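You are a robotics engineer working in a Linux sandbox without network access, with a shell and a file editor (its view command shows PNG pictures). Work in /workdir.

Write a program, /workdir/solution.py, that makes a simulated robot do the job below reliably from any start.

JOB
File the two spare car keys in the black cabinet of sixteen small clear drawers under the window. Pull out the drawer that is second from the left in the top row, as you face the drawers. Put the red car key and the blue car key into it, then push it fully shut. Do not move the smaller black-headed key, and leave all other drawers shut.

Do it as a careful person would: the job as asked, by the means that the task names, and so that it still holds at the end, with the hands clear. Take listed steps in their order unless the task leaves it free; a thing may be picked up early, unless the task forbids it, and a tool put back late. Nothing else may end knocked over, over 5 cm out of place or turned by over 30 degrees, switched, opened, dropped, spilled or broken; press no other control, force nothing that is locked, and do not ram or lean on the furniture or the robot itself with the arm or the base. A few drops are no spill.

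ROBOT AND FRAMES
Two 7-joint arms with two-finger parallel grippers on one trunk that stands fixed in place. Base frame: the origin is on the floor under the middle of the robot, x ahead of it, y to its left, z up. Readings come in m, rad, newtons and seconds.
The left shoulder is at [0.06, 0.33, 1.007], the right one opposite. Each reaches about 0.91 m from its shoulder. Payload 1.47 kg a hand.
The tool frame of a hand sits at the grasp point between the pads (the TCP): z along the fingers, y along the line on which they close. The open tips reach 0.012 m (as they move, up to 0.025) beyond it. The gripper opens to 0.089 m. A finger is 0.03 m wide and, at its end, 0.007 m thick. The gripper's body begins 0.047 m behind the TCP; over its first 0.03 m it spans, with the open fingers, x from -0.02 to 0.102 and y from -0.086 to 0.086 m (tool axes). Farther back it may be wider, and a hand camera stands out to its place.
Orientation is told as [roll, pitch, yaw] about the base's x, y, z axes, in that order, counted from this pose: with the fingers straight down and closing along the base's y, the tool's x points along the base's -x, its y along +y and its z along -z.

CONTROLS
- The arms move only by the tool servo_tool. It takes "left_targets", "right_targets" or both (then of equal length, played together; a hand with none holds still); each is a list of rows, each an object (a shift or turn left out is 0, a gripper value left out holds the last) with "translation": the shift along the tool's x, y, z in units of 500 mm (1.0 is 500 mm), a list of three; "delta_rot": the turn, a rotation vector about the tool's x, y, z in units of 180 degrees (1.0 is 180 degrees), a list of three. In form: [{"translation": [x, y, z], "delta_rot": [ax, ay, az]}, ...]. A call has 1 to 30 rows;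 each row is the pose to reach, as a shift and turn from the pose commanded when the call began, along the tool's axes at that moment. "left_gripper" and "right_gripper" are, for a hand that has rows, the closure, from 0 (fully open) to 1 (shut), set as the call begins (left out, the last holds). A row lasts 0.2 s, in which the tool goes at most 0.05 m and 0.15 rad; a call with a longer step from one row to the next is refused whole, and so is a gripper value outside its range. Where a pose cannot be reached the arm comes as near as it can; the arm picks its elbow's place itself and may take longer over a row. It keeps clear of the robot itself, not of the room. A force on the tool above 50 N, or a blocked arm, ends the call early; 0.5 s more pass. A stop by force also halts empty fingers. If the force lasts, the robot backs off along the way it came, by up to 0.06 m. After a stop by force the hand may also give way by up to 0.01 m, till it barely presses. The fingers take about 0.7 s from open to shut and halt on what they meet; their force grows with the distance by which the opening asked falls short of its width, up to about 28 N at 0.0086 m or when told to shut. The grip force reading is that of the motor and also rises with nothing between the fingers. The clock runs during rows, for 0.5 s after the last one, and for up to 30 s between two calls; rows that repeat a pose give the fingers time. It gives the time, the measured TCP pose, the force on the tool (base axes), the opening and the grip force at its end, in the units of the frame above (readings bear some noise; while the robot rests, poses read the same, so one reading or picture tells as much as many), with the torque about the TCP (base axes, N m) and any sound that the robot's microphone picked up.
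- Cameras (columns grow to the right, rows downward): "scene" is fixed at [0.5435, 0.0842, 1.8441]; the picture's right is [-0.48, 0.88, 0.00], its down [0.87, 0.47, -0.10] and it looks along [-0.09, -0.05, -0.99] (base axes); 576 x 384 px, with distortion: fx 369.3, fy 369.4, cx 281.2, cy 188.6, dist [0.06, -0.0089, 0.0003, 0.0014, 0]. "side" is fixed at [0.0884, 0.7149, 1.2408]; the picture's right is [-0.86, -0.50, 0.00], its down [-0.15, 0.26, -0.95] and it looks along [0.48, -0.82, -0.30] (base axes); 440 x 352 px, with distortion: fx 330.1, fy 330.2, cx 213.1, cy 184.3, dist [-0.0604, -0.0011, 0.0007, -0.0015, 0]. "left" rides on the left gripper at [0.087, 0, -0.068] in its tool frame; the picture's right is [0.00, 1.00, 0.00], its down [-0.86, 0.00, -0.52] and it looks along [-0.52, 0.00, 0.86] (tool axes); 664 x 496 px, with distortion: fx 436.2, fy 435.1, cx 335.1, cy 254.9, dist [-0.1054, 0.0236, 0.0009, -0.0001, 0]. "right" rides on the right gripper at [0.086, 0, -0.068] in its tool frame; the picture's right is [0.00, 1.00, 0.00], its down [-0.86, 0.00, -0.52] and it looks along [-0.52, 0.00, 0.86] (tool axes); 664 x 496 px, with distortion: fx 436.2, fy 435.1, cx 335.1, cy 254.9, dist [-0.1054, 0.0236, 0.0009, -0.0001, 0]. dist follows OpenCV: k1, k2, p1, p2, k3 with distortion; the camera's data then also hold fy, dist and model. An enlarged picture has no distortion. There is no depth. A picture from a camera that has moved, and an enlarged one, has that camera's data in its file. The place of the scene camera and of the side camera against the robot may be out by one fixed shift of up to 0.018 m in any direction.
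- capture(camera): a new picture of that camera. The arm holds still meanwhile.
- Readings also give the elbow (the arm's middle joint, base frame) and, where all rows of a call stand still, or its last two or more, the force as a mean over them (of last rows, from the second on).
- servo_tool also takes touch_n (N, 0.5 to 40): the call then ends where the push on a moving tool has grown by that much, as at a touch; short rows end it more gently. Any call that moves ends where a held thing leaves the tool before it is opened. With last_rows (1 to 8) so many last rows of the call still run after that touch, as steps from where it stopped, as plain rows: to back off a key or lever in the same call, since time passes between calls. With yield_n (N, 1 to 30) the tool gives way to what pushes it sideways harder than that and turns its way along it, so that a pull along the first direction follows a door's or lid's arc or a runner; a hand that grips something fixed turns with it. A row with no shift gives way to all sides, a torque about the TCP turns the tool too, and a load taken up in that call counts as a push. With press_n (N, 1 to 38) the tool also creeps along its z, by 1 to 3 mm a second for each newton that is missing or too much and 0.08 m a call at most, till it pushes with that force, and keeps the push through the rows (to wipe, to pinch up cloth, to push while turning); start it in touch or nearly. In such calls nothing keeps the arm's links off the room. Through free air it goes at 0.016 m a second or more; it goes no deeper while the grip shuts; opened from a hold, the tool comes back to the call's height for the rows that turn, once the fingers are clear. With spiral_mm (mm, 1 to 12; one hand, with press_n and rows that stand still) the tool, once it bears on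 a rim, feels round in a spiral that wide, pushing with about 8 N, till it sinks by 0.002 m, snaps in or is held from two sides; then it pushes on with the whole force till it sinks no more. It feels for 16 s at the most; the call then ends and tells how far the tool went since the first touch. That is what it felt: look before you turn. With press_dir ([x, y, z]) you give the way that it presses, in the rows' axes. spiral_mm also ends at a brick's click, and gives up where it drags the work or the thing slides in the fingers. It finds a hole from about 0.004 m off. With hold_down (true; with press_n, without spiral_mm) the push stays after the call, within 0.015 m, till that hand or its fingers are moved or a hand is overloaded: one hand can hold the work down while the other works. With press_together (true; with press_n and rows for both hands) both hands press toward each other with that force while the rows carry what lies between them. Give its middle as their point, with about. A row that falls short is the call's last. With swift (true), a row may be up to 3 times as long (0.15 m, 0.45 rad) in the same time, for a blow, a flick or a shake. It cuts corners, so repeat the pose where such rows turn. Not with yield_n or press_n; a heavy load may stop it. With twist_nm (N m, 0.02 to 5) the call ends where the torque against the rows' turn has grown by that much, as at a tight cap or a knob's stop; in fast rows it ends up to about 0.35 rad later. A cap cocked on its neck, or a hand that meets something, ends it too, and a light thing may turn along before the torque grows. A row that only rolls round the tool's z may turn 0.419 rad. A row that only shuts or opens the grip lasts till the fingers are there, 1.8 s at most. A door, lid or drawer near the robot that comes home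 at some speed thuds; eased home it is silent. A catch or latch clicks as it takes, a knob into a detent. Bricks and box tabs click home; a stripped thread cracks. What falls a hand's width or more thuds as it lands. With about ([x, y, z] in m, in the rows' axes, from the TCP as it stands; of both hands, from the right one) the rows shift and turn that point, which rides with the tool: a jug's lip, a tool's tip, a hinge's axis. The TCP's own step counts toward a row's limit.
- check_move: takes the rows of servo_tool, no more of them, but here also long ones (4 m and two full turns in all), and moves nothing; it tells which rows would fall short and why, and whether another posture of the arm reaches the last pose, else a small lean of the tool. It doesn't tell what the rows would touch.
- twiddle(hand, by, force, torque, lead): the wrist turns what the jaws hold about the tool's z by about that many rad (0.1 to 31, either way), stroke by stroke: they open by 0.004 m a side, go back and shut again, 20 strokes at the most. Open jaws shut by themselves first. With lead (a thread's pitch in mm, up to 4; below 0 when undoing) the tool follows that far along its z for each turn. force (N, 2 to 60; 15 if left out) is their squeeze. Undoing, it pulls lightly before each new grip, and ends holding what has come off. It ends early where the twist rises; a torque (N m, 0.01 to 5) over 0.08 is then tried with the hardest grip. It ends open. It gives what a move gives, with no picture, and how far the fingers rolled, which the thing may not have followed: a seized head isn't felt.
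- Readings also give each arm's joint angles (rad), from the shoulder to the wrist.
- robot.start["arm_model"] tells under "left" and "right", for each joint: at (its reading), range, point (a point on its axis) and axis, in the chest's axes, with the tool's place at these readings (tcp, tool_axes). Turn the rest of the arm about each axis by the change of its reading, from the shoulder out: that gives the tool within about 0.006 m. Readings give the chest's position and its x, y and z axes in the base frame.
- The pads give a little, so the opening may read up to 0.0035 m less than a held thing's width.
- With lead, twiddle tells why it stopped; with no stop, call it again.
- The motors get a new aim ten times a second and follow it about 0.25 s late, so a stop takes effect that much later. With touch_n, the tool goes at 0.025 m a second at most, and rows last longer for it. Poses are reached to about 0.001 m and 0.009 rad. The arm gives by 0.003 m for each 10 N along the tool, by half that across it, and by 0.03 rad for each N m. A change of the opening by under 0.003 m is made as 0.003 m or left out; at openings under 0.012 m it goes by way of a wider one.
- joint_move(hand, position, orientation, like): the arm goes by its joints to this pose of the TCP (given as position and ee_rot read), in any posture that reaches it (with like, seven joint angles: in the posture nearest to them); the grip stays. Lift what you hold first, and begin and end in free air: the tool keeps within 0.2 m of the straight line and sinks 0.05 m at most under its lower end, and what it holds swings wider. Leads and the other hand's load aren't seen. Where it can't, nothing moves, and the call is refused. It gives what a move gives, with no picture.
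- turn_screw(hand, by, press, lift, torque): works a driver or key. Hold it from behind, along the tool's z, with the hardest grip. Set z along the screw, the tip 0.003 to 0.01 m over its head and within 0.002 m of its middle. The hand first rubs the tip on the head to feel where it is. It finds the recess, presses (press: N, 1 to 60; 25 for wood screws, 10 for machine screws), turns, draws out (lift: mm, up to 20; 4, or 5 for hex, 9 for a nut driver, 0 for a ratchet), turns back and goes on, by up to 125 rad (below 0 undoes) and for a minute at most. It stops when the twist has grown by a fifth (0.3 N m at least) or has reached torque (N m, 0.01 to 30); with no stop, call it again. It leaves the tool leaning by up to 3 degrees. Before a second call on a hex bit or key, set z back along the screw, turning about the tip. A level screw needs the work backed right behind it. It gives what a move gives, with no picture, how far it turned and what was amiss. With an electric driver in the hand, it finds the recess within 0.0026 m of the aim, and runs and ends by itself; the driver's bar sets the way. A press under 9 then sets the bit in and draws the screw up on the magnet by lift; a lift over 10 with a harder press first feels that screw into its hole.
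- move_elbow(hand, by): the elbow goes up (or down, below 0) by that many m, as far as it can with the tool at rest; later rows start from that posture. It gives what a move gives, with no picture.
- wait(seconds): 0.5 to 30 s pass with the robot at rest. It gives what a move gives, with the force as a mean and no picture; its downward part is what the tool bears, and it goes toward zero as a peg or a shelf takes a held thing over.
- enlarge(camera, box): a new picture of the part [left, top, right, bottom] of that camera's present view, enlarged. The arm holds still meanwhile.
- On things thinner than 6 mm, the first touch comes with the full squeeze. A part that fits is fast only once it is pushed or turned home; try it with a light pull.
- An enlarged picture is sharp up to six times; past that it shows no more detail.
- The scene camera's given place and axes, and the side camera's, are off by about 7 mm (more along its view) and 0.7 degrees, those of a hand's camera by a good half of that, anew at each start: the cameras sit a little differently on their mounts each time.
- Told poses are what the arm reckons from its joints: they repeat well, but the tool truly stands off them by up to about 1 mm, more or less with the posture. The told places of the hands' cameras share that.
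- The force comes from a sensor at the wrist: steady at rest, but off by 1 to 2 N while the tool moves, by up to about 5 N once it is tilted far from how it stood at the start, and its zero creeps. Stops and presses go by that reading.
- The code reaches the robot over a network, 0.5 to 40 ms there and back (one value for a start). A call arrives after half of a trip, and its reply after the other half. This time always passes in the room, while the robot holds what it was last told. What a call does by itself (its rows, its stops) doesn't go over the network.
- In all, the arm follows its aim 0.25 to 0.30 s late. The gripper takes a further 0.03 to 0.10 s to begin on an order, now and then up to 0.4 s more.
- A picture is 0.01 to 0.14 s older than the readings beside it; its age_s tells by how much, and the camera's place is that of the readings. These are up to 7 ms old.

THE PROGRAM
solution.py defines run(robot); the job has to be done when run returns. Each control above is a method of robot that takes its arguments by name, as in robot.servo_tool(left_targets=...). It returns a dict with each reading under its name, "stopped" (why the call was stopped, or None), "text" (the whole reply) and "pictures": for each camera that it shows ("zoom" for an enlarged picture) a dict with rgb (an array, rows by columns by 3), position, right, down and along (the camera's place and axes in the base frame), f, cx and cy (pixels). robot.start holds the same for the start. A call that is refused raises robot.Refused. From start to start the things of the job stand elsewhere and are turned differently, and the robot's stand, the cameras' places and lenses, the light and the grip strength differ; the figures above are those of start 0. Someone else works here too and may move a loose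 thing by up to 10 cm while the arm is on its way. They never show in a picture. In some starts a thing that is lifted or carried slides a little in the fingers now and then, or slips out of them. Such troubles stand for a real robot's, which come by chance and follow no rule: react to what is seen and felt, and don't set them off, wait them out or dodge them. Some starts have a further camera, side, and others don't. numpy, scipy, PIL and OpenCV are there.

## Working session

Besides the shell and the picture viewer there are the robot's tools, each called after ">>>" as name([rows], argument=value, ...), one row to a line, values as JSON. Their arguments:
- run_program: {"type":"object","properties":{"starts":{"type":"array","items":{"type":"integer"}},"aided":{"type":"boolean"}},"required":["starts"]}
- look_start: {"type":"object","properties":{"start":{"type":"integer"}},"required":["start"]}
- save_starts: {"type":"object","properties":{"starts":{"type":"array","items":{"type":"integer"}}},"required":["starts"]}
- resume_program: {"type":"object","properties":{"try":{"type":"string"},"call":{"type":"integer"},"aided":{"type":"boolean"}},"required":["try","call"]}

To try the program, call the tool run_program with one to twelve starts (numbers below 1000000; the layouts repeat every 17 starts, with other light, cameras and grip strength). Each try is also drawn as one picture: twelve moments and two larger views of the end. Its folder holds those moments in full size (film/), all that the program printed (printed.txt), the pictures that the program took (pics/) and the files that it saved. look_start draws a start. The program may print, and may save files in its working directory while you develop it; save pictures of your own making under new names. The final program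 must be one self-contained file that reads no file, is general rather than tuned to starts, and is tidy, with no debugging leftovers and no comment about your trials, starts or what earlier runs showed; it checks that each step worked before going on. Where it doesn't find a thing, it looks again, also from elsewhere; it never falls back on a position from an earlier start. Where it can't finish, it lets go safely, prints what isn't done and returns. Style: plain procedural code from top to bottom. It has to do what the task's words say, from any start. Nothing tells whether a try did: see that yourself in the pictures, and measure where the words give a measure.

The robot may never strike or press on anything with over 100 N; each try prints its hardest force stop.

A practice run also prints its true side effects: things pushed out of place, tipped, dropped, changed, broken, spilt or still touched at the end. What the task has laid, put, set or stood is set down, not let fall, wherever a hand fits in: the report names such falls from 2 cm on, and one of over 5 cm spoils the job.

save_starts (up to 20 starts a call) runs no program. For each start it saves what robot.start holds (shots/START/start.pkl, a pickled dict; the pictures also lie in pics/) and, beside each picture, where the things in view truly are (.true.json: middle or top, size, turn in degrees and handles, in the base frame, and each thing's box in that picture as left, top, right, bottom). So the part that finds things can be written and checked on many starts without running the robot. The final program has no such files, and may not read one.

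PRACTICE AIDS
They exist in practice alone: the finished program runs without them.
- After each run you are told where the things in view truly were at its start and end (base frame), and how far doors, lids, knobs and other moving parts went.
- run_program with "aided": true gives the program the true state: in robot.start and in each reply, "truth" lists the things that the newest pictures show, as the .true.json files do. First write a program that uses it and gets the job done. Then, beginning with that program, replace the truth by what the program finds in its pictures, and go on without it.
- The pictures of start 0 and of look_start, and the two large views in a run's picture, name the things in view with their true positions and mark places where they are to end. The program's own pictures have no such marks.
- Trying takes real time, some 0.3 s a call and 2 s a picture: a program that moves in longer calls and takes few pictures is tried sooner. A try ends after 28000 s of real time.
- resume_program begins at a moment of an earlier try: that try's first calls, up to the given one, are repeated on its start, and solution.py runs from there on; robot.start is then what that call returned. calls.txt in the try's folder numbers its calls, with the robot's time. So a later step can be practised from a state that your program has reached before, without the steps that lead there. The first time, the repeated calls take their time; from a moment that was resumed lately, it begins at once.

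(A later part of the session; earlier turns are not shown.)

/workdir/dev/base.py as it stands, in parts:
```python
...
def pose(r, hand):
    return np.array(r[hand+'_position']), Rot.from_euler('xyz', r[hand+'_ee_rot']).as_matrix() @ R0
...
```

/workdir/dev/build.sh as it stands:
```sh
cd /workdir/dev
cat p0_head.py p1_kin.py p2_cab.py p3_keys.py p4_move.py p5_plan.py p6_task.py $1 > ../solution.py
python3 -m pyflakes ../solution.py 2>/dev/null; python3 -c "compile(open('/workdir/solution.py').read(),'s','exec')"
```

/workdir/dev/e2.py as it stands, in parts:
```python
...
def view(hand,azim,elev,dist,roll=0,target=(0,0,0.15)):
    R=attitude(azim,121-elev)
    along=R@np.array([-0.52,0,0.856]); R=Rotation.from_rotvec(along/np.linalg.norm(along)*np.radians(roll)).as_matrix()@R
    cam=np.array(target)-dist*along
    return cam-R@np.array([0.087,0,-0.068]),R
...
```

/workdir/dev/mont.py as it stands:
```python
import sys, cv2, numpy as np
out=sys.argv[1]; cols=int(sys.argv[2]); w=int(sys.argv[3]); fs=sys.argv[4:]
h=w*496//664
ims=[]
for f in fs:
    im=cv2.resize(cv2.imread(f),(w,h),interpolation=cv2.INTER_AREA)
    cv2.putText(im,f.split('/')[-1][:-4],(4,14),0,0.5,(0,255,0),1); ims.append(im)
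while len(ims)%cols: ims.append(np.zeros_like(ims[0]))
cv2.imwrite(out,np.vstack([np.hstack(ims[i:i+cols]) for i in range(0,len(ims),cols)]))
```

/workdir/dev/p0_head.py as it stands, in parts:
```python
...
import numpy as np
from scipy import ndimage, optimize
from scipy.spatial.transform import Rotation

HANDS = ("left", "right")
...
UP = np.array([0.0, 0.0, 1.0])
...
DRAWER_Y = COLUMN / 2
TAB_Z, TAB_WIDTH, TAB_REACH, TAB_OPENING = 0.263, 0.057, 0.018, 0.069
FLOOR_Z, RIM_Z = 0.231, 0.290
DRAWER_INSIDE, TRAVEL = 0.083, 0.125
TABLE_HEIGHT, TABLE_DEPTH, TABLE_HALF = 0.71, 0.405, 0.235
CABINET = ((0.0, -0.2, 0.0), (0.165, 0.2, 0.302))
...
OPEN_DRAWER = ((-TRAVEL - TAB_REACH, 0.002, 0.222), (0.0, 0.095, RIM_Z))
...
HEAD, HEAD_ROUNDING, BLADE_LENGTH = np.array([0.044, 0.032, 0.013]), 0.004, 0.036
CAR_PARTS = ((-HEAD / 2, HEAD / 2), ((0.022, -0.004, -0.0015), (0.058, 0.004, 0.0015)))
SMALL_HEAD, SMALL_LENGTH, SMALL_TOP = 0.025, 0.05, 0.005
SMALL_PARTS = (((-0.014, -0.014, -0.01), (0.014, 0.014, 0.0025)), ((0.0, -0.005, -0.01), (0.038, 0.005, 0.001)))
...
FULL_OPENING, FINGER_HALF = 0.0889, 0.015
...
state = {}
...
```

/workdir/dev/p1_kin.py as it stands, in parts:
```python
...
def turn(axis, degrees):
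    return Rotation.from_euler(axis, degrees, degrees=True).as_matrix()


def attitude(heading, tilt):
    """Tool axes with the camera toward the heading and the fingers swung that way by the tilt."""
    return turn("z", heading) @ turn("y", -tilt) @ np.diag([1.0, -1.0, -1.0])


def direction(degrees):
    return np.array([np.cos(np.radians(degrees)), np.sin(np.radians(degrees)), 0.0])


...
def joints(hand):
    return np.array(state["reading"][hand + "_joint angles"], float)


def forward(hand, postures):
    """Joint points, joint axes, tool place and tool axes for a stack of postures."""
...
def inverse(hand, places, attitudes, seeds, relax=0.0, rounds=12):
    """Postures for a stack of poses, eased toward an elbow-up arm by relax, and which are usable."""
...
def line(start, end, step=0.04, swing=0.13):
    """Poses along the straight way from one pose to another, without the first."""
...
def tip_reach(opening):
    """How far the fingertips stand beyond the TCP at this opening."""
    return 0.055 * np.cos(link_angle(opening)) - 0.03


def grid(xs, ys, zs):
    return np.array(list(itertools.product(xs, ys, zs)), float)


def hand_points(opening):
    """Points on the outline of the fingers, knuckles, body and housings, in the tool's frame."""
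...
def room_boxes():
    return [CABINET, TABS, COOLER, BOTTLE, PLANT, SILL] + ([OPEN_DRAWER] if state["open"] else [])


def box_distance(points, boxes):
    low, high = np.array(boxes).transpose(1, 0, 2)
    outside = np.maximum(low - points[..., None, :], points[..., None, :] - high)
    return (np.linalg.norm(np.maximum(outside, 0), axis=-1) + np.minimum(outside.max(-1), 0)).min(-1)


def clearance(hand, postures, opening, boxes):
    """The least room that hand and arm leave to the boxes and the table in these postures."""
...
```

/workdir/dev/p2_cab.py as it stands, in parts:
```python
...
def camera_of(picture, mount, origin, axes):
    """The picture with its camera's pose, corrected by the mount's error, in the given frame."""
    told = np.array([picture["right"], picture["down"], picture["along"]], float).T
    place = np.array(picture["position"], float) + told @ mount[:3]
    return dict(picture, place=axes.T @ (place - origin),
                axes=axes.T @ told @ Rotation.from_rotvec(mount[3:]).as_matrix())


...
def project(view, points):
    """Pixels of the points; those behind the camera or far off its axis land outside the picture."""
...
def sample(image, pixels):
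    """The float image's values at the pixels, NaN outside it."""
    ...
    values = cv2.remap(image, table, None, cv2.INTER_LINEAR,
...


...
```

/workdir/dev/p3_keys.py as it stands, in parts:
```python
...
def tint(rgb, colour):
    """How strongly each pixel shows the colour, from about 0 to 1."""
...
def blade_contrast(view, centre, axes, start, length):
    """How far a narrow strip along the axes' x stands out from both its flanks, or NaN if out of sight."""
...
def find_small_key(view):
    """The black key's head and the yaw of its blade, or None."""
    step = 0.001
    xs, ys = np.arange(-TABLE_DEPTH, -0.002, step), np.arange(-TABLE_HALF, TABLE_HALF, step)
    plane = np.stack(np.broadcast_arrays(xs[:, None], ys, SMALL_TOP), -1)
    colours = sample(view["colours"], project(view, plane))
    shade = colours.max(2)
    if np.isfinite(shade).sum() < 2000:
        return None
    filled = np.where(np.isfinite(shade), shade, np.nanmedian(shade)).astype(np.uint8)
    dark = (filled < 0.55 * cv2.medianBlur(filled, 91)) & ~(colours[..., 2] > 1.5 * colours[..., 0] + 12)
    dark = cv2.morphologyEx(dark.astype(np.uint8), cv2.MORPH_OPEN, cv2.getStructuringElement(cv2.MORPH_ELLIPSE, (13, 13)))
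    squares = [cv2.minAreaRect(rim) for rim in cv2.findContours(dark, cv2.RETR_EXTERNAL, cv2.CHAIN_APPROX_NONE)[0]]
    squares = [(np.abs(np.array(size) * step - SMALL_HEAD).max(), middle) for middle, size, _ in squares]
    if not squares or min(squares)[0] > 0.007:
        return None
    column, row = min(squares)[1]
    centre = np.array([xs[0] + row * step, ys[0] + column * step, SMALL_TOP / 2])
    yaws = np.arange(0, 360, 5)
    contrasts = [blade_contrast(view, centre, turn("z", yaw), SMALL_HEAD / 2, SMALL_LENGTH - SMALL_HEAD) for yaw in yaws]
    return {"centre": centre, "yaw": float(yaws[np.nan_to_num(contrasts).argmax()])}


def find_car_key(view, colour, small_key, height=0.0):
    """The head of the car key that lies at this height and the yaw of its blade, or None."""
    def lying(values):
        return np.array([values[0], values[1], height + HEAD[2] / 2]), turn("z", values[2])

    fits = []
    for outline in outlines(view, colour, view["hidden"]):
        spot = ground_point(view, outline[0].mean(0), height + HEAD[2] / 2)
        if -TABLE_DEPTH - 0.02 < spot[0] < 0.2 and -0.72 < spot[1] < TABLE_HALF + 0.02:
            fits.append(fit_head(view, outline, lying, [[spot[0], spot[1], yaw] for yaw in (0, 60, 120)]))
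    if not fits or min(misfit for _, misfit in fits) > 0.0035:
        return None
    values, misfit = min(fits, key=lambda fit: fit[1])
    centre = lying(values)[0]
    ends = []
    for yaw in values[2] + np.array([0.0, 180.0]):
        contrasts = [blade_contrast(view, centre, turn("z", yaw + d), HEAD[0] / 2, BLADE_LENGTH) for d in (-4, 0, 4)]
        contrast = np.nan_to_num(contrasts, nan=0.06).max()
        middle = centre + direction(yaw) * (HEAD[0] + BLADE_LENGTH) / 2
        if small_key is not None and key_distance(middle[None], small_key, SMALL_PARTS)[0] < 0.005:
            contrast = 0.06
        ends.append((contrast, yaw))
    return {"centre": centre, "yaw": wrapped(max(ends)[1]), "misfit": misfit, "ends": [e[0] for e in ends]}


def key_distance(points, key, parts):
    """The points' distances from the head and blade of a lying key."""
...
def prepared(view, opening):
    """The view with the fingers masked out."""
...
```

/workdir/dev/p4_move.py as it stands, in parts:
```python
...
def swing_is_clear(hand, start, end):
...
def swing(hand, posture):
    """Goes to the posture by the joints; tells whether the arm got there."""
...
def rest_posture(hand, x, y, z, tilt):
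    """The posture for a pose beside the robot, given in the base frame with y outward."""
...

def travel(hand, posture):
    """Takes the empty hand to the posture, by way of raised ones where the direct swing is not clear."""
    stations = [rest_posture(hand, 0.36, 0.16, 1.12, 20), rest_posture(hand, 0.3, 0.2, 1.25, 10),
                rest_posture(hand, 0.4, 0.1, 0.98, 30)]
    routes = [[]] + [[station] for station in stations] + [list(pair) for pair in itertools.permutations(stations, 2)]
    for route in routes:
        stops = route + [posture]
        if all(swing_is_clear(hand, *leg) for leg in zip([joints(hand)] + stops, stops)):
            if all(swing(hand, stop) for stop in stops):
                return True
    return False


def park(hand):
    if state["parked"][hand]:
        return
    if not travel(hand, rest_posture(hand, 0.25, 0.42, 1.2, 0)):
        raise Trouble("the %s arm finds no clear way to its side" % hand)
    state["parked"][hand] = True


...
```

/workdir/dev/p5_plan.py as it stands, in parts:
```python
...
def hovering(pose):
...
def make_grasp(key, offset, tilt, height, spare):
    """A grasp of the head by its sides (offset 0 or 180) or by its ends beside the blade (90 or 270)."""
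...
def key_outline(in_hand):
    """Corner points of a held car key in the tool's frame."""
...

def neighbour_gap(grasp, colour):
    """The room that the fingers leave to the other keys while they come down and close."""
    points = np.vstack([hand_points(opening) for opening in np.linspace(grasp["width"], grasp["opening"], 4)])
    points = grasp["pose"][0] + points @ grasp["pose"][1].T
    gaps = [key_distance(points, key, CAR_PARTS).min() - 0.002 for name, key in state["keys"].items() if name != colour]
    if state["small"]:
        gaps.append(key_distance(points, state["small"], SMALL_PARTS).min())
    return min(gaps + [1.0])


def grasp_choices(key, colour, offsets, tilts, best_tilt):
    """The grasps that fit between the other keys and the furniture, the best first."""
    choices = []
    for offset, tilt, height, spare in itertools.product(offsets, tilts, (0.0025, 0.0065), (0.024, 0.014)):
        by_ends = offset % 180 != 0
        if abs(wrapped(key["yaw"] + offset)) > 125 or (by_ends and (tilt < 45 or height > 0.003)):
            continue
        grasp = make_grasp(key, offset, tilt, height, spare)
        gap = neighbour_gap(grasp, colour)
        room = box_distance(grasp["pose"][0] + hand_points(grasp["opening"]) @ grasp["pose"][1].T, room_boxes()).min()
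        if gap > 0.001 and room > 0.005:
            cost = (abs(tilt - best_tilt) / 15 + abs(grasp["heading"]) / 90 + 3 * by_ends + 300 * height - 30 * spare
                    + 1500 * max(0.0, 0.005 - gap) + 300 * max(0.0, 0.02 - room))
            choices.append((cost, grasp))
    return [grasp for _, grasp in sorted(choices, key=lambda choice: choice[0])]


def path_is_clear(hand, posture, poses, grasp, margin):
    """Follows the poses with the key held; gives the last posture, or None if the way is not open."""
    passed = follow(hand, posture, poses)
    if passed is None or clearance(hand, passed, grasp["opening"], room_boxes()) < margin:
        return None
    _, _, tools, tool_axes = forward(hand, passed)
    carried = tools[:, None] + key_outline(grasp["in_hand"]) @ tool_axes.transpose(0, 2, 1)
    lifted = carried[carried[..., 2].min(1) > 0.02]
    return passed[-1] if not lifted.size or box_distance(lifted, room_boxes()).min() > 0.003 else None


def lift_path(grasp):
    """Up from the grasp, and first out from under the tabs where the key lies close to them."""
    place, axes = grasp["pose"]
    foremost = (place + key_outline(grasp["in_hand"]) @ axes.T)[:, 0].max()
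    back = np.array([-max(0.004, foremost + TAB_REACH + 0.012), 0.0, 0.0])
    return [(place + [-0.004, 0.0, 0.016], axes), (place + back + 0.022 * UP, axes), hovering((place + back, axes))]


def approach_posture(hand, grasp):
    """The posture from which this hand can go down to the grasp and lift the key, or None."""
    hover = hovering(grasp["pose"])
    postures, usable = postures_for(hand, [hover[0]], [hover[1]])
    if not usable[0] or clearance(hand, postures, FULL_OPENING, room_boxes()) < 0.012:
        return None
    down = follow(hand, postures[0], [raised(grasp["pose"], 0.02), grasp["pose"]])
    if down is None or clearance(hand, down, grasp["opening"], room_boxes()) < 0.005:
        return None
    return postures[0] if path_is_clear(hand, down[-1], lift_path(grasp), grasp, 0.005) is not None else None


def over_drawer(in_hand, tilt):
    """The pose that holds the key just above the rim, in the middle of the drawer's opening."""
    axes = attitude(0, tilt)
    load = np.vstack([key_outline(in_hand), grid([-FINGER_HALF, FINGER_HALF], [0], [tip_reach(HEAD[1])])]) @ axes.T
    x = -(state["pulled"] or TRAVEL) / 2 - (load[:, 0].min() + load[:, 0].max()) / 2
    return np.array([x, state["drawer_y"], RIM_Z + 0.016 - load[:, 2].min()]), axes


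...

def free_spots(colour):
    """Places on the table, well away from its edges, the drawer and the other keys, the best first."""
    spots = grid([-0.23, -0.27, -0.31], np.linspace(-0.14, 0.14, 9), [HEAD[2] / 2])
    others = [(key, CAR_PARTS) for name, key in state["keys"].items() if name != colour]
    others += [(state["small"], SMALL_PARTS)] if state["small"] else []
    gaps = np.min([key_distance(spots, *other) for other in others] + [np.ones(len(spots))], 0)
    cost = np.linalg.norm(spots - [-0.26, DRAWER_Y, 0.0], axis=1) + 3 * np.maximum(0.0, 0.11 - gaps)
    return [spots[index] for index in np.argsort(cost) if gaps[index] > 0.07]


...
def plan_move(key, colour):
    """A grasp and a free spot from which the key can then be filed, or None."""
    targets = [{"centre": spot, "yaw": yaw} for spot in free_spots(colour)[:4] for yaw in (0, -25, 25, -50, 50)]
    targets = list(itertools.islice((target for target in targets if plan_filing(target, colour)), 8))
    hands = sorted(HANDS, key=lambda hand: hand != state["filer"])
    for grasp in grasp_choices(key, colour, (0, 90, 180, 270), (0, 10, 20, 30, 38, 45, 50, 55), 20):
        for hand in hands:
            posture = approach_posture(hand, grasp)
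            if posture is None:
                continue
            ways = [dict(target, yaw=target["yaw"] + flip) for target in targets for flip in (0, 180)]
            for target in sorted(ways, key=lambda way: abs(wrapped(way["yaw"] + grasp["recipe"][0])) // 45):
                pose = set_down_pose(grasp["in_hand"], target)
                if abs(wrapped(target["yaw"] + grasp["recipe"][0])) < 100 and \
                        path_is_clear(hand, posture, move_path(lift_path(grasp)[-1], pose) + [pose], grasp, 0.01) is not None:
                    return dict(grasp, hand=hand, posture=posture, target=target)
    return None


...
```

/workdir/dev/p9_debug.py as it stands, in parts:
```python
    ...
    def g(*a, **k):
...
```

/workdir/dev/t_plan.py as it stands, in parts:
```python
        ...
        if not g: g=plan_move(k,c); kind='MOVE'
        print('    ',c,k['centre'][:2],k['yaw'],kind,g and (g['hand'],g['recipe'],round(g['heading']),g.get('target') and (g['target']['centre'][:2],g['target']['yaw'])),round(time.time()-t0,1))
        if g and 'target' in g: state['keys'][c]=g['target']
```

View /tmp/m.png

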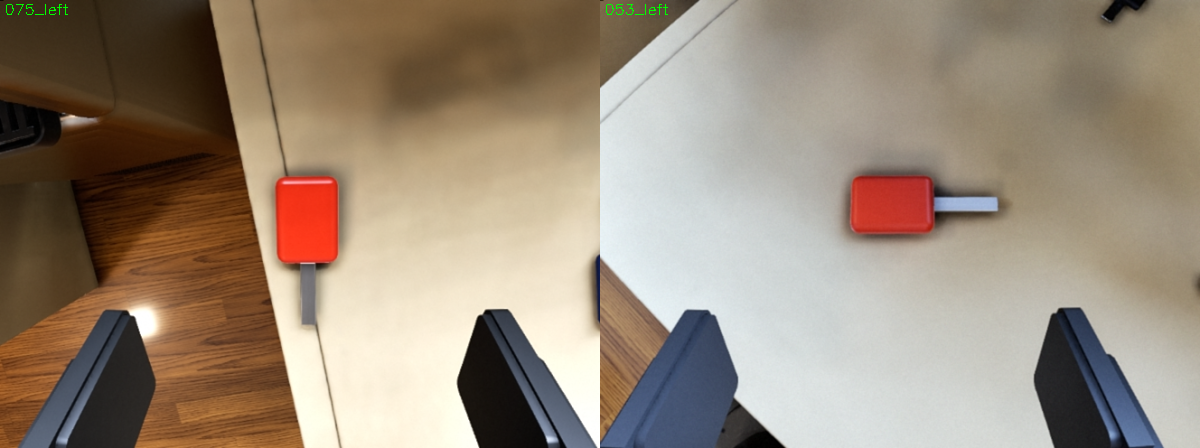

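```bash
cd /workdir/dev; python3 - <<'E'
s=open('p3_keys.py').read()
old=s[s.index('    squares = [cv2.minAreaRect(rim)'):s.index('def find_car_key')]
new='''    yaws = np.arange(0, 360, 5)
    ring = np.array([direction(yaw) for yaw in yaws])
    found = []
    for rim in cv2.findContours(dark, cv2.RETR_EXTERNAL, cv2.CHAIN_APPROX_NONE)[0]:
        (column, row), size, _ = cv2.minAreaRect(rim)
        if np.abs(np.array(size) * step - SMALL_HEAD).max() > 0.008:
            continue
        centre = np.array([xs[0] + row * step, ys[0] + column * step, SMALL_TOP / 2])
        inside, outside = [np.median(sample(view["colours"], project(view, centre + radius * ring)).max(1))
                           for radius in (0.008, 0.021)]
        blades = np.array([blade_contrast(view, centre, turn("z", yaw), SMALL_HEAD / 2, SMALL_LENGTH - SMALL_HEAD)
                           for yaw in yaws])
        blades = np.nan_to_num(blades + np.roll(blades, 1) / 2 + np.roll(blades, -1) / 2) / 2
        if inside < 0.45 * outside and blades.max() > 0.0:
            found.append({"centre": centre, "yaw": float(yaws[blades.argmax()]), "contrast": blades.max(), "ratio": inside/outside})
    return max(found, key=lambda key: key["contrast"], default=None)


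'''
open('p3_keys.py','w').write(s.replace(old,new))
E
cat > t_views.py <<'E'
import pickle, json, time, glob, sys, re, os
for f in ('p0_head','p1_kin','p2_cab','p3_keys','p4_move','p5_plan'): exec(open('/workdir/dev/'+f+'.py').read())
np.set_printoptions(precision=3,suppress=True,linewidth=220)
def load(run):
    d=pickle.load(open(run+'/shots.pkl','rb')); state.clear(); state.update(d['state'])
    P=sorted(f for f in glob.glob(run+'/pics/*.png') if not os.path.basename(f).startswith('000_'))
    L=open(run+'/log.txt').read().split('\n')
    after={int(m.group(1)):b for a,b in zip(L,L[1:]) for m in [re.match(r' *picture (\d+)',a)] if m}
    out=[]
    for i,(s,p) in enumerate(zip(d['shots'],P)):
        pic=dict(s['pic'],rgb=cv2.imread(p)[...,::-1].copy())
        out.append(dict(s,i=i,file=p,picture=pic,next=after.get(i,''),view=lambda pic=pic,s=s:prepared(camera_of(pic,state['mounts'][s['hand']],state['origin'],state['axes']),s['opening'])))
    return out
if __name__=='__main__':
    for r in sys.argv[1:]:
        row=[]
        for s in load(r):
            if 'find_small' in s['next'] or s['i']<6:
                k=find_small_key(s['view']())
                if k: row.append('%d:(%.0f %.0f %.0f c%.2f r%.2f)'%(s['i'],*k['centre'][:2]*1000,k['yaw'],k['contrast'],k.get('ratio',0)))
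        print(r.split('/')[-1],*row)
E
python3 t_views.py ../runs/006_* ../runs/005_*
```

```text
006_start1 0:(-91 39 175 c0.50 r0.03) 1:(-90 40 180 c0.62 r0.02) 2:(-90 41 180 c0.56 r0.04) 3:(-91 40 180 c0.57 r0.03) 4:(-90 40 180 c0.67 r0.02) 5:(-90 39 175 c0.48 r0.04) 6:(-90 40 180 c0.65 r0.03) 7:(-85 38 185 c0.49 r0.06)
006_start10 5:(-199 40 50 c0.30 r0.10) 6:(-201 42 180 c0.36 r0.11) 8:(-201 42 185 c0.39 r0.09)
006_start12 5:(-198 39 175 c0.31 r0.10) 6:(-200 40 180 c0.44 r0.08) 8:(-204 41 185 c0.71 r0.03)
006_start13 0:(-180 40 180 c0.46 r0.10) 5:(-180 39 175 c0.48 r0.10) 6:(-180 40 180 c0.51 r0.10) 8:(-181 40 180 c0.70 r0.06) 9:(-177 41 180 c0.73 r0.21) 10:(-180 40 180 c0.52 r0.10)
006_start16 1:(-42 -46 180 c0.91 r0.04) 2:(-44 -46 180 c0.54 r0.03) 3:(-45 -45 180 c0.67 r0.02) 4:(-41 -46 180 c0.92 r0.03) 5:(-43 -47 180 c0.59 r0.03) 6:(-41 -46 180 c0.86 r0.03) 10:(-42 -45 180 c0.80 r0.03)
006_start2 0:(-42 -60 180 c0.82 r0.03) 1:(-40 -59 180 c1.04 r0.03) 2:(-42 -59 185 c0.71 r0.03) 3:(-41 -61 185 c0.73 r0.08) 4:(-41 -61 180 c1.14 r0.04) 5:(-43 -62 180 c0.53 r0.03) 6:(-39 -61 180 c0.92 r0.04)
006_start3 0:(-112 40 175 c0.37 r0.21) 1:(-112 41 180 c0.23 r0.36) 2:(-112 41 180 c0.38 r0.24) 3:(-112 41 180 c0.35 r0.31) 4:(-112 40 180 c0.22 r0.39) 5:(-112 40 180 c0.35 r0.16) 6:(-112 40 180 c0.26 r0.35) 7:(-111 40 180 c0.41 r0.12) 8:(-111 41 180 c0.27 r0.31)
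006_start5 6:(-228 40 180 c0.36 r0.21)
006_start6 0:(-44 9 175 c0.65 r0.08) 1:(-44 11 180 c0.68 r0.03) 2:(-43 11 180 c0.57 r0.03) 3:(-43 11 180 c0.54 r0.03) 4:(-44 10 180 c0.78 r0.05) 5:(-43 9 180 c0.56 r0.03) 6:(-42 13 180 c0.56 r0.05) 7:(-42 10 180 c0.67 r0.03) 15:(-43 13 180 c0.64 r0.03) 19:(-43 12 180 c0.66 r0.03)
006_start7 0:(-166 39 180 c0.32 r0.04) 1:(-166 40 180 c0.45 r0.05) 2:(-166 41 180 c0.46 r0.05) 3:(-166 41 180 c0.38 r0.05) 4:(-166 40 180 c0.40 r0.04) 5:(-166 39 180 c0.27 r0.05) 6:(-167 39 180 c0.33 r0.05) 10:(-166 39 180 c0.36 r0.04)
005_start0 0:(-153 39 175 c0.37 r0.07) 1:(-153 40 180 c0.66 r0.07) 2:(-153 41 180 c0.61 r0.07) 3:(-153 40 180 c0.59 r0.07) 4:(-153 40 180 c0.62 r0.07) 5:(-153 39 175 c0.40 r0.07) 6:(-152 39 180 c0.58 r0.06) 12:(-151 39 50 c0.53 r0.07) 15:(-152 40 180 c0.51 r0.05) 17:(-152 40 180 c0.52 r0.06) 18:(-150 41 180 c0.39 r0.07)
```

```bash
cd /workdir; P=$(ls runs/005_start0/pics/*.png | grep -v 000_ | sed -n 13p); Q=$(ls runs/006_start10/pics/*.png | grep -v 000_ | sed -n 6p); R=$(ls runs/006_start3/pics/*.png | grep -v 000_ | sed -n 7p);  python3 dev/mont.py /tmp/m.png 3 560 $P $Q $R
```

```text
(no output)
```

View /tmp/m.png

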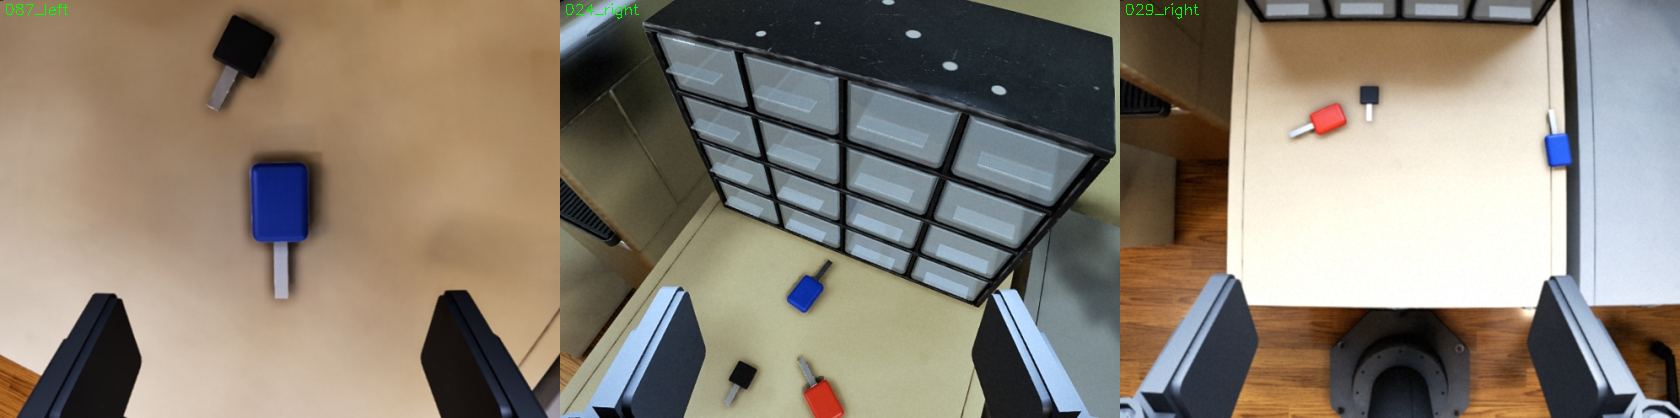

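```bash
cd /workdir/dev; python3 - <<'E'
s=open('p3_keys.py').read()
s=s.replace('''        blades = np.array([blade_contrast(view, centre, turn("z", yaw), SMALL_HEAD / 2, SMALL_LENGTH - SMALL_HEAD)
                           for yaw in yaws])
        blades = np.nan_to_num(blades + np.roll(blades, 1) / 2 + np.roll(blades, -1) / 2) / 2
        if inside < 0.45 * outside and blades.max() > 0.0:
            found.append({"centre": centre, "yaw": float(yaws[blades.argmax()]), "contrast": blades.max(), "ratio": inside/outside})
''','''        blades = np.array([blade_contrast(view, centre, turn("z", yaw), 0.017, 0.02) for yaw in yaws])
        blades = np.nan_to_num(2 * blades + np.roll(blades, 1) + np.roll(blades, -1)) / 4
        if inside < 0.55 * outside and blades.max() > 0.12:
            found.append({"centre": centre, "yaw": float(yaws[blades.argmax()]), "contrast": blades.max()})
''')
s+='''

def seat_error(view, colour, centre, axes):
    """How far the ends of a held key's head show from where they should be, or None if it does not show."""
    along = np.arange(-0.045, 0.0551, 0.001)
    lines = centre + grid(along, [-0.009, 0.009], [HEAD[2] / 2]) @ axes.T
    strength = np.nan_to_num(sample(tint(view["rgb"], colour), project(view, lines)).reshape(-1, 2)).min(1)
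    labels, count = ndimage.label(strength > 0.5 * strength.max())
    if strength.max() < 0.2:
        return None
    run = along[labels == labels[strength.argmax()]]
    camera = axes.T @ (view["place"] - centre)
    way = np.sign(axes[:, 0] @ (view["place"] - centre))
    return run[0], run[-1], camera, strength.max()
'''
open('p3_keys.py','w').write(s)
E
python3 t_views.py ../runs/006_* ../runs/005_* | sed 's/ r0.00//g' | cut -c1-330
cat > t_seat.py <<'E'
exec(open('t_views.py').read().split("if __name__")[0])
import ast
for r in sys.argv[1:]:
    L=open(r+'/log.txt').read().split('\n'); g={}; cur=None
    for l in L:
        m=re.match(r" *< pick (\w+) \{'recipe': (\(.*?\))",l)
        if m: cur=(m.group(1),ast.literal_eval(m.group(2)))
        m=re.match(r' *picture (\d+)',l)
        if m: g[int(m.group(1))]=cur
    for s in load(r):
        if 'in hand' in s['next'] or 'seat' in s['next']:
            colour,recipe=g[s['i']]
            ih=make_grasp({'centre':np.array([0,0,0.0065]),'yaw':0},*recipe)['in_hand']
            v=camera_of(s['picture'],state['mounts'][s['hand']],*s['pose'])
            print(r[-12:],s['i'],colour,recipe,seat_error(v,colour,*ih))
E
python3 t_seat.py ../runs/006_* ../runs/005_* | sed 's/np.float[0-9]*//g'
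```

```text
006_start1 0:(-91 39 175 c0.49) 1:(-90 40 180 c0.62) 2:(-90 41 180 c0.57) 3:(-91 40 180 c0.58) 4:(-90 40 180 c0.66) 5:(-90 39 175 c0.50) 6:(-90 40 180 c0.65) 7:(-85 38 185 c0.50)
006_start10 5:(-199 40 175 c0.28) 6:(-201 42 180 c0.35) 8:(-201 42 185 c0.39)
006_start12 5:(-198 39 175 c0.31) 6:(-200 40 180 c0.43) 8:(-204 41 185 c0.69)
006_start13 0:(-180 40 180 c0.45) 5:(-180 39 175 c0.48) 6:(-180 40 180 c0.49) 8:(-181 40 180 c0.70) 9:(-177 41 180 c0.71) 10:(-180 40 180 c0.50)
006_start16 1:(-42 -46 180 c0.94) 2:(-44 -46 180 c0.52) 3:(-45 -45 180 c0.61) 4:(-41 -46 180 c0.93) 5:(-43 -47 180 c0.60) 6:(-41 -46 180 c0.84) 10:(-42 -45 180 c0.78)
006_start2 0:(-42 -60 180 c0.77) 1:(-40 -59 180 c1.04) 2:(-42 -59 185 c0.69) 3:(-41 -61 185 c0.70) 4:(-41 -61 180 c1.16) 5:(-43 -62 180 c0.50) 6:(-39 -61 180 c0.85)
006_start3 0:(-112 40 175 c0.35) 1:(-112 41 180 c0.21) 2:(-112 41 180 c0.35) 3:(-112 41 180 c0.32) 4:(-112 40 180 c0.21) 5:(-112 40 180 c0.33) 6:(-112 40 180 c0.24) 7:(-111 40 180 c0.40) 8:(-111 41 180 c0.25)
006_start5 6:(-228 40 180 c0.32)
006_start6 0:(-44 9 175 c0.63) 1:(-44 11 180 c0.67) 2:(-43 11 180 c0.53) 3:(-43 11 180 c0.51) 4:(-44 10 180 c0.75) 5:(-43 9 180 c0.54) 6:(-42 13 180 c0.53) 7:(-42 10 180 c0.66) 15:(-43 13 180 c0.62) 19:(-43 12 180 c0.63)
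006_start7 0:(-166 39 180 c0.32) 1:(-166 40 180 c0.44) 2:(-166 41 180 c0.47) 3:(-166 41 180 c0.39) 4:(-166 40 180 c0.38) 5:(-166 39 180 c0.28) 6:(-167 39 180 c0.33) 10:(-166 39 180 c0.37)
005_start0 0:(-153 39 175 c0.36) 1:(-153 40 180 c0.64) 2:(-153 41 180 c0.60) 3:(-153 40 180 c0.56) 4:(-153 40 180 c0.60) 5:(-153 39 175 c0.39) 6:(-152 39 180 c0.57) 12:(-151 39 175 c0.42) 15:(-152 40 180 c0.51) 17:(-152 40 180 c0.51) 18:(-150 41 180 c0.39)
s/006_start1 10 red (0, 16, 0.0025, 0.024) ((-0.018999999999999975), (0.02000000000000006), array([0.066, 0.003, 0.111]), (0.5597801))
s/006_start1 11 red (0, 16, 0.0025, 0.024) ((-0.017999999999999974), (0.02000000000000006), array([0.066, 0.003, 0.111]), (0.58853924))
s/006_start1 15 blue (180, 16, 0.0025, 0.024) ((-0.019999999999999976), (0.018000000000000058), array([-0.066, -0.003,  0.111]), (0.77609444))
s/006_start1 16 blue (180, 16, 0.0025, 0.024) ((-0.019999999999999976), (0.01900000000000006), array([-0.066, -0.003,  0.111]), (0.807974))
/006_start13 12 red (180, 28, 0.0025, 0.024) ((-0.016999999999999973), (0.02100000000000006), array([-0.043, -0.003,  0.126]), (0.5105742))
/006_start13 13 red (180, 28, 0.0025, 0.024) ((-0.018999999999999975), (0.02000000000000006), array([-0.043, -0.003,  0.126]), (0.6090286))
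s/006_start3 12 red (180, 20, 0.0025, 0.024) ((-0.017999999999999974), (0.02000000000000006), array([-0.059, -0.003,  0.127]), (0.53821796))
s/006_start3 13 red (180, 20, 0.0025, 0.024) ((-0.017999999999999974), (0.02000000000000006), array([-0.059, -0.003,  0.127]), (0.53421646))
s/006_start3 17 blue (0, 28, 0.0025, 0.024) ((-0.017999999999999974), (0.01900000000000006), array([0.043, 0.003, 0.136]), (0.7127806))
s/006_start3 18 blue (0, 28, 0.0025, 0.024) ((-0.016999999999999973), (0.01900000000000006), array([0.043, 0.002, 0.136]), (0.7193116))
s/006_start6 10 red (0, 12, 0.0025, 0.024) ((-0.018999999999999975), (0.006000000000000047), array([ 0.072, -0.004,  0.105]), (0.3424633))
s/006_start6 11 red (0, 12, 0.0025, 0.024) ((-0.018999999999999975), (0.012000000000000052), array([ 0.072, -0.005,  0.105]), (0.3565194))
s/006_start6 21 blue (180, 12, 0.0025, 0.024) ((-0.017999999999999974), (0.04300000000000008), array([-0.072,  0.004,  0.105]), (0.5424566))
s/006_start6 22 blue (180, 12, 0.0025, 0.024) ((-0.017999999999999974), (0.018000000000000058), array([-0.072,  0.005,  0.105]), (0.60079587))
s/006_start7 12 red (180, 12, 0.0025, 0.024) ((-0.015999999999999973), (0.017000000000000057), array([-0.067, -0.002,  0.102]), (0.2998535))
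s/006_start7 13 red (180, 12, 0.0025, 0.024) ((-0.015999999999999973), (0.01900000000000006), array([-0.067, -0.002,  0.101]), (0.35652822))
s/006_start7 17 blue (180, 12, 0.0025, 0.024) ((-0.018999999999999975), (0.02000000000000006), array([-0.067, -0.002,  0.102]), (0.68862385))
s/006_start7 18 blue (180, 12, 0.0025, 0.024) ((-0.018999999999999975), (0.01900000000000006), array([-0.067, -0.002,  0.102]), (0.68397236))
s/005_start0 8 red (0, 12, 0.0025, 0.024) ((-0.017999999999999974), (0.012000000000000052), array([ 0.07 , -0.   ,  0.102]), (0.33764985))
s/005_start0 9 red (0, 12, 0.0025, 0.024) ((-0.018999999999999975), (0.016000000000000056), array([ 0.07 , -0.   ,  0.103]), (0.38764566))
s/005_start0 19 blue (180, 12, 0.0025, 0.024) ((-0.017999999999999974), (0.026000000000000065), array([-0.07 , -0.   ,  0.103]), (0.5883715))
s/005_start0 20 blue (180, 12, 0.0025, 0.024) ((-0.018999999999999975), (0.01900000000000006), array([-0.07 ,  0.   ,  0.102]), (0.69338995))
```

```bash
cd /workdir/dev; python3 - <<'E'
s=open('p3_keys.py').read()
s=s[:s.index('def seat_error')]+'''def seat_error(view, colour, in_hand):
    """How far a held head's end, the one away from the camera, shows from where it was gripped."""
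    centre, axes = in_hand
    along = np.arange(-0.015, 0.045, 0.001)
    lines = centre + grid(-np.sign(axes[0, 0]) * along, [-0.009, 0.009], [HEAD[2] / 2]) @ axes.T
    strength = np.nan_to_num(sample(tint(view["rgb"], colour), project(view, lines))).reshape(-1, 2).min(1)
    if strength.max() < 0.12:
        return np.inf
    labels, _ = ndimage.label(strength > 0.5 * strength.max())
    return abs(along[labels == labels[strength.argmax()]][-1] - (HEAD[0] - 0.006) / 2)
'''
open('p3_keys.py','w').write(s)

s=open('p0_head.py').read()
s=s.replace("from scipy import ndimage, optimize\n","from scipy import ndimage, optimize\nfrom scipy.sparse import csgraph\n")
open('p0_head.py','w').write(s)

s=open('p4_move.py').read()
old=s[s.index('def travel('):s.index('def park(')]
new='''def stations(hand, ends):
    """Postures that a way may go by: drawn back from both its ends, and beside the robot."""
    offsets = np.array([[-0.05, 0.0, 0.0], [-0.11, 0.0, 0.0], [-0.2, 0.0, 0.03], [-0.15, 0.0, 0.15], [0.0, 0.0, 0.08],
                        [-0.05, 0.0, 0.2], [-0.05, 0.12, 0.05], [-0.05, -0.12, 0.05]])
    _, _, tools, tool_axes = forward(hand, ends)
    postures, usable = inverse(hand, (tools[:, None] + offsets).reshape(-1, 3), np.repeat(tool_axes, len(offsets), 0),
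                               np.repeat(ends, len(offsets), 0))
    beside = [rest_posture(hand, *pose) for pose in ((0.36, 0.16, 1.12, 20), (0.3, 0.2, 1.25, 10), (0.4, 0.1, 0.98, 30))]
    return [posture for posture in list(postures[usable]) + beside
            if clearance(hand, posture[None], FULL_OPENING, room_boxes()) > 0.02]


def shortest_way(hand, nodes, lengths, start):
    """The nodes after start on the shortest clear way to node 0, or None; strikes out blocked swings."""
    while True:
        distances, toward = csgraph.dijkstra(lengths, indices=0, return_predecessors=True)
        if np.isinf(distances[start]):
            return None
        way = [start]
        while way[-1] != 0:
            way.append(toward[way[-1]])
        blocked = [(a, b) for a, b in zip(way, way[1:]) if not swing_is_clear(hand, nodes[a], nodes[b])]
        if not blocked:
            return way[1:]
        for a, b in blocked:
            lengths[a, b] = lengths[b, a] = np.inf


def travel(hand, posture):
    """Takes the empty hand to the posture by clear swings; tells whether it got there."""
    ends = np.array([posture, joints(hand)])
    nodes = np.array(list(ends) + stations(hand, ends))
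    lengths = np.abs(nodes[:, None] - nodes).max(2) + 0.5
    here = 1
    while here != 0:
        way = shortest_way(hand, nodes, lengths, here)
        if way is None:
            return False
        if swing(hand, nodes[way[0]]):
            here = way[0]
        else:
            lengths[here, way[0]] = lengths[way[0], here] = np.inf
            nodes[here] = joints(hand)
    return True


'''
s=s.replace(old,new)
open('p4_move.py','w').write(s)

s=open('p5_plan.py').read()
s=s.replace('''(place + back + 0.022 * UP, axes), hovering((place + back, axes))]''','''(place + back + 0.022 * UP, axes), (place + back + 0.05 * UP, axes)]''')
old=s[s.index('def over_drawer('):s.index('def free_spots(')]
new='''def filing_axes(grasp):
    """The tool's axes in the drawer: the key as level as the hand's reach and the drawer's walls allow."""
    return attitude(0, np.clip(grasp["tilt"], state["filing_tilt"], max(state["filing_tilt"], 28)))


def over_drawer(grasp):
    """The pose that holds the key above the rim, in the middle of the drawer's opening."""
    axes = filing_axes(grasp)
    tips = grid([-FINGER_HALF, FINGER_HALF], [0], [tip_reach(HEAD[1])])
    load = np.vstack([key_outline(grasp["in_hand"]), tips]) @ axes.T
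    x = -(state["pulled"] if state["pulled"] > 0.1 else TRAVEL) / 2 - (load[:, 0].min() + load[:, 0].max()) / 2
    return np.array([x, state["drawer_y"], RIM_Z + OVER_RIM - load[:, 2].min()]), axes


def carry_path(grasp, spot):
    """From the lifted key low over the table to the spot, up from there and over the drawer's rim."""
    lifted, (goal, axes) = lift_path(grasp)[-1], over_drawer(grasp)
    return [lifted, (np.append(spot, lifted[0][2] + 0.02), axes), (np.append(spot, goal[2]), axes), (goal, axes)]


def exposure(grasp, poses, colour):
    """A cost for the way's length and for taking the key over another one or near the table's edges."""
    passed = np.array([place + axes @ grasp["in_hand"][0] for leg in zip(poses, poses[1:])
                       for place, axes in line(*leg, 0.02, 0.3)])
    below = passed[box_distance(passed * [1, 1, 0] + (RIM_Z - 0.01) * UP, [OPEN_DRAWER]) > 0] * [1, 1, 0]
    to_edge = np.minimum(below[:, 0] + TABLE_DEPTH, TABLE_HALF - np.abs(below[:, 1]))
    cost = 0.1 * len(passed) + np.clip(1 - to_edge / 0.12, 0, 1).sum()
    for key, parts in other_keys(colour):
        cost += (3 if parts is SMALL_PARTS else 0.5) * np.clip(1 - key_distance(below, key, parts) / 0.08, 0, 1).sum()
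    return cost


def lowering_path(grasp, at_back):
    """From over the rim down to the drawer's floor, at its back or its front as far as the hand fits."""
    start, axes = over_drawer(grasp)
    front, back = -state["pulled"] + 0.003, -state["pulled"] + 0.146
    walls = [((front - TAB_REACH, -1, FLOOR_Z), (front, 1, RIM_Z + 0.002)), ((back, -1, FLOOR_Z), (0.2, 1, RIM_Z)),
             ((0.0, -1, RIM_Z - 0.004), (0.2, 1, CABINET[1][2] + 0.002))]
    outline = np.vstack([key_outline(grasp["in_hand"]), hand_points(HEAD[1])])
    entered = (start - (OVER_RIM + 0.02) * UP, axes)
    paths = []
    for ahead in np.arange(-0.02, 0.046, 0.003)[::-1 if at_back else 1]:
        end = start + [ahead, 0.0, FLOOR_Z - RIM_Z - OVER_RIM]
        poses = [entered, (end + 0.026 * UP, axes), (end, axes)]
        places = np.array([pose[0] for leg in zip(poses, poses[1:]) for pose in line(*leg, 0.005)])
        gap = box_distance(places[:, None] + outline @ axes.T, walls).min()
        paths.append((-min(gap, 0.007), len(paths), poses))
    return min(paths)[2]


def plan_filing(key, colour):
    """A grasp with which the filing hand takes the key straight into the open drawer, or None."""
    hand, tilt = state["filer"], state["filing_tilt"]
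    spots = grid([-0.17, -0.21, -0.26, -0.3], DRAWER_Y + np.array([-0.17, -0.13, -0.07, 0.0, 0.07, 0.13]), [0.0])[:, :2]
    was_open, state["open"] = state["open"], True
    try:
        for grasp in grasp_choices(key, colour, (0, 180), [tilt + d for d in (-8, 0, 8, 15)], tilt + 2)[:12]:
            posture = approach_posture(hand, grasp) if abs(grasp["heading"]) < 100 else None
            if posture is None:
                continue
            for spot in sorted(spots, key=lambda spot: exposure(grasp, carry_path(grasp, spot), colour)):
                if path_is_clear(hand, posture, carry_path(grasp, spot), dict(grasp, opening=grasp["width"]), 0.014):
                    return dict(grasp, hand=hand, posture=posture, spot=spot)
        return None
    finally:
        state["open"] = was_open


'''
s=s.replace(old,new)
s=s.replace('''    """Follows the poses with the key held; gives the last posture, or None if the way is not open."""''','''    """Tells whether the arm can follow the poses with the key held and keep the margin."""''')
s=s.replace('''room_boxes()) < margin:
        return None''','''room_boxes()) < margin:
        return False''')
s=s.replace('''    return passed[-1] if not lifted.size or box_distance(lifted, room_boxes()).min() > 0.003 else None''','''    return not lifted.size or box_distance(lifted, room_boxes()).min() > margin - 0.002''')
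s=s.replace('grasp, 0.005) is not None else None','grasp, 0.005) else None').replace('grasp, 0.01) is not None:','grasp, 0.01):')
s=s.replace('''def neighbour_gap(''','''def other_keys(colour):
    """The keys on the table besides this one, each with its parts."""
    others = [(key, CAR_PARTS) for name, key in state["keys"].items() if name != colour]
    return others + ([(state["small"], SMALL_PARTS)] if state["small"] else [])


def neighbour_gap(''')
old=s[s.index('    gaps = [key_distance(points, key, CAR_PARTS)'):s.index('def grasp_choices')]
s=s.replace(old,'''    return min([key_distance(points, *other).min() for other in other_keys(colour)] + [1.0])


''')
old=s[s.index('    others = [(key, CAR_PARTS) for name, key in state["keys"].items() if name != colour]\n    others +='):s.index('    cost = np.linalg.norm(spots')]
s=s.replace(old,'''    gaps = np.min([key_distance(spots, *other) for other in other_keys(colour)] + [np.ones(len(spots))], 0)
''')
open('p5_plan.py','w').write(s)
s=open('p0_head.py').read()
s=s.replace("FLOOR_Z, RIM_Z = 0.231, 0.290","FLOOR_Z, RIM_Z, OVER_RIM = 0.231, 0.290, 0.026")
open('p0_head.py','w').write(s)
E
sed -i "s/g.get('target') and (g\['target'\]\['centre'\]\[:2\],g\['target'\]\['yaw'\]))/g.get('spot'),g.get('target') and (g['target']['centre'][:2],g['target']['yaw']))/" t_plan.py; time python3 t_plan.py | sed 's/array//g; s/0.0025, //; s/, None//g'
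```

```text
0 left 12 (([-0.15,  0.04]), 180.0)
     red [-0.38  0.12] -60.0 file ('left', (0, 12, 0.024), -60, ([-0.26,  0.12])) 0.1
     blue [-0.22 -0.02] -151.0 file ('left', (180, 27, 0.024), 29, ([-0.17, -0.12])) 1.4
1 left 16 (([-0.09,  0.04]), 180.0)
     red [-0.24  0.01] -33.0 file ('left', (0, 16, 0.024), -33, ([-0.26, -0.08])) 0.1
     blue [-0.06 -0.08] 108.0 MOVE ('left', (270, 45, 0.024), 18, (([-0.31,  0.14]), 130)) 0.9
2 left 26 (([-0.05, -0.06]), 180.0)
     red [-0.08 -0.1 ] -9.0 file ('left', (0, 41, 0.014), -9, ([-0.21, -0.08])) 0.1
     blue [-0.29 -0.14] -46.0 file ('left', (0, 26, 0.024), -46, ([-0.26, -0.08])) 0.1
3 left 20 (([-0.11,  0.04]), 180.0)
     red [-0.15  0.09] 114.0 MOVE ('left', (180, 20, 0.024), -66, (([-0.27,  0.04]), 180)) 0.8
     blue [-0.18 -0.22] 8.0 file ('left', (0, 28, 0.024), 8, ([-0.21, -0.12])) 0.1
4 left 16 (([-0.16,  0.04]), 180.0)
     red [-0.23 -0.07] -67.0 file ('left', (0, 16, 0.024), -67, ([-0.17, -0.08])) 0.1
     blue [-0.23  0.03] -174.0 file ('left', (180, 24, 0.024), 6, ([-0.26,  0.12])) 0.7
5 right 12 (([-0.23,  0.04]), 175.0)
     red [-0.13  0.18] -146.0 file ('right', (180, 20, 0.024), 34, ([-0.17,  0.18])) 0.8
     blue [-0.18 -0.07] 5.0 file ('right', (0, 12, 0.024), 5, ([-0.17, -0.08])) 0.1
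6 left 12 (([-0.04,  0.01]), 180.0)
     red [-0.1   0.02] -83.0 MOVE ('left', (90, 45, 0.024), 7, (([-0.27,  0.04]), -50)) 1.1
     blue [-0.17 -0.18] 121.0 file ('left', (180, 12, 0.024), -59, ([-0.26, -0.08])) 0.2
7 left 12 (([-0.17,  0.04]), 175.0)
     red [-0.06  0.2 ] -137.0 MOVE ('left', (180, 38, 0.014), 43, (([-0.31,  0.07]), 180)) 0.8
     blue [-0.23 -0.14] 139.0 file ('left', (180, 12, 0.024), -41, ([-0.17, -0.12])) 0.1
8 left 16 (([-0.2 ,  0.04]), 175.0)
     red [-0.33  0.19] 95.0 file ('left', (180, 16, 0.024), -85, ([-0.26, -0.12])) 0.1
     blue [-0.12 -0.16] 10.0 file ('left', (0, 16, 0.024), 10, ([-0.17, -0.08])) 0.1
9 left 16 (([-0.12,  0.04]), 175.0)
     red [-0.14  0.15] -171.0 file ('left', (180, 31, 0.024), 9, ([-0.26,  0.12])) 1.5
     blue [-0.17 -0.06] 172.0 file ('left', (180, 16, 0.024), -8, ([-0.17, -0.08])) 0.1
10 left 26 (([-0.2 ,  0.04]), 180.0)
     red [-0.19 -0.06] 54.0 file ('left', (0, 26, 0.024), 54, ([-0.17, -0.08])) 0.1
     blue [-0.08  0.02] -10.0 MOVE ('left', (0, 38, 0.024), -10, (([-0.31,  0.14]), 0)) 0.9
11 left 32 (([-0.08,  0.04]), 180.0)
     red [-0.34  0.19] 169.0 file ('left', (180, 32, 0.024), -11, ([-0.21,  0.12])) 0.1
     blue [-0.18  0.01] -165.0 file ('left', (180, 40, 0.024), 15, ([-0.21, -0.02])) 0.7
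12 left 12 (([-0.2 ,  0.04]), 180.0)
     red [-0.18 -0.03] 174.0 file ('left', (180, 12, 0.024), -6, ([-0.17, -0.08])) 0.1
     blue [-0.06 -0.1 ] -23.0 MOVE ('left', (0, 50, 0.014), -23, (([-0.31,  0.14]), 0)) 0.9
13 right 28 (([-0.18,  0.04]), 180.0)
     red [-0.05  0.18] 101.0 MOVE ('right', (270, 45, 0.024), 11, (([-0.31,  0.11]), 130)) 0.8
     blue [-0.11  0.05] 35.0 MOVE ('right', (0, 20, 0.024), 35, (([-0.31, -0.04]), 0)) 0.8
14 left 26 (([-0.18,  0.04]), 180.0)
     red [-0.27  0.12] -44.0 file ('left', (0, 26, 0.024), -44, ([-0.26,  0.12])) 0.1
     blue [-0.33 -0.13] 164.0 file ('left', (180, 26, 0.024), -16, ([-0.17, -0.08])) 0.1
15 left 32 (([-0.04, -0.02]), 180.0)
     red [-0.16  0.08] 55.0 MOVE ('left', (0, 20, 0.024), 55, (([-0.27,  0.04]), 0)) 2.7
     blue [-0.31 -0.22] 86.0 file ('left', (180, 32, 0.024), -94, ([-0.26, -0.08])) 0.1
16 left 20 (([-0.04, -0.05]), 180.0)
     red [-0.2   0.21] 170.0 file ('left', (180, 20, 0.024), -10, ([-0.26,  0.05])) 0.2
     blue [-0.18 -0.21] 48.0 MOVE ('right', (0, 20, 0.024), 48, (([-0.27,  0.04]), 0)) 1.2
real	0m20.871s
user	0m20.866s
sys	0m0.196s
```

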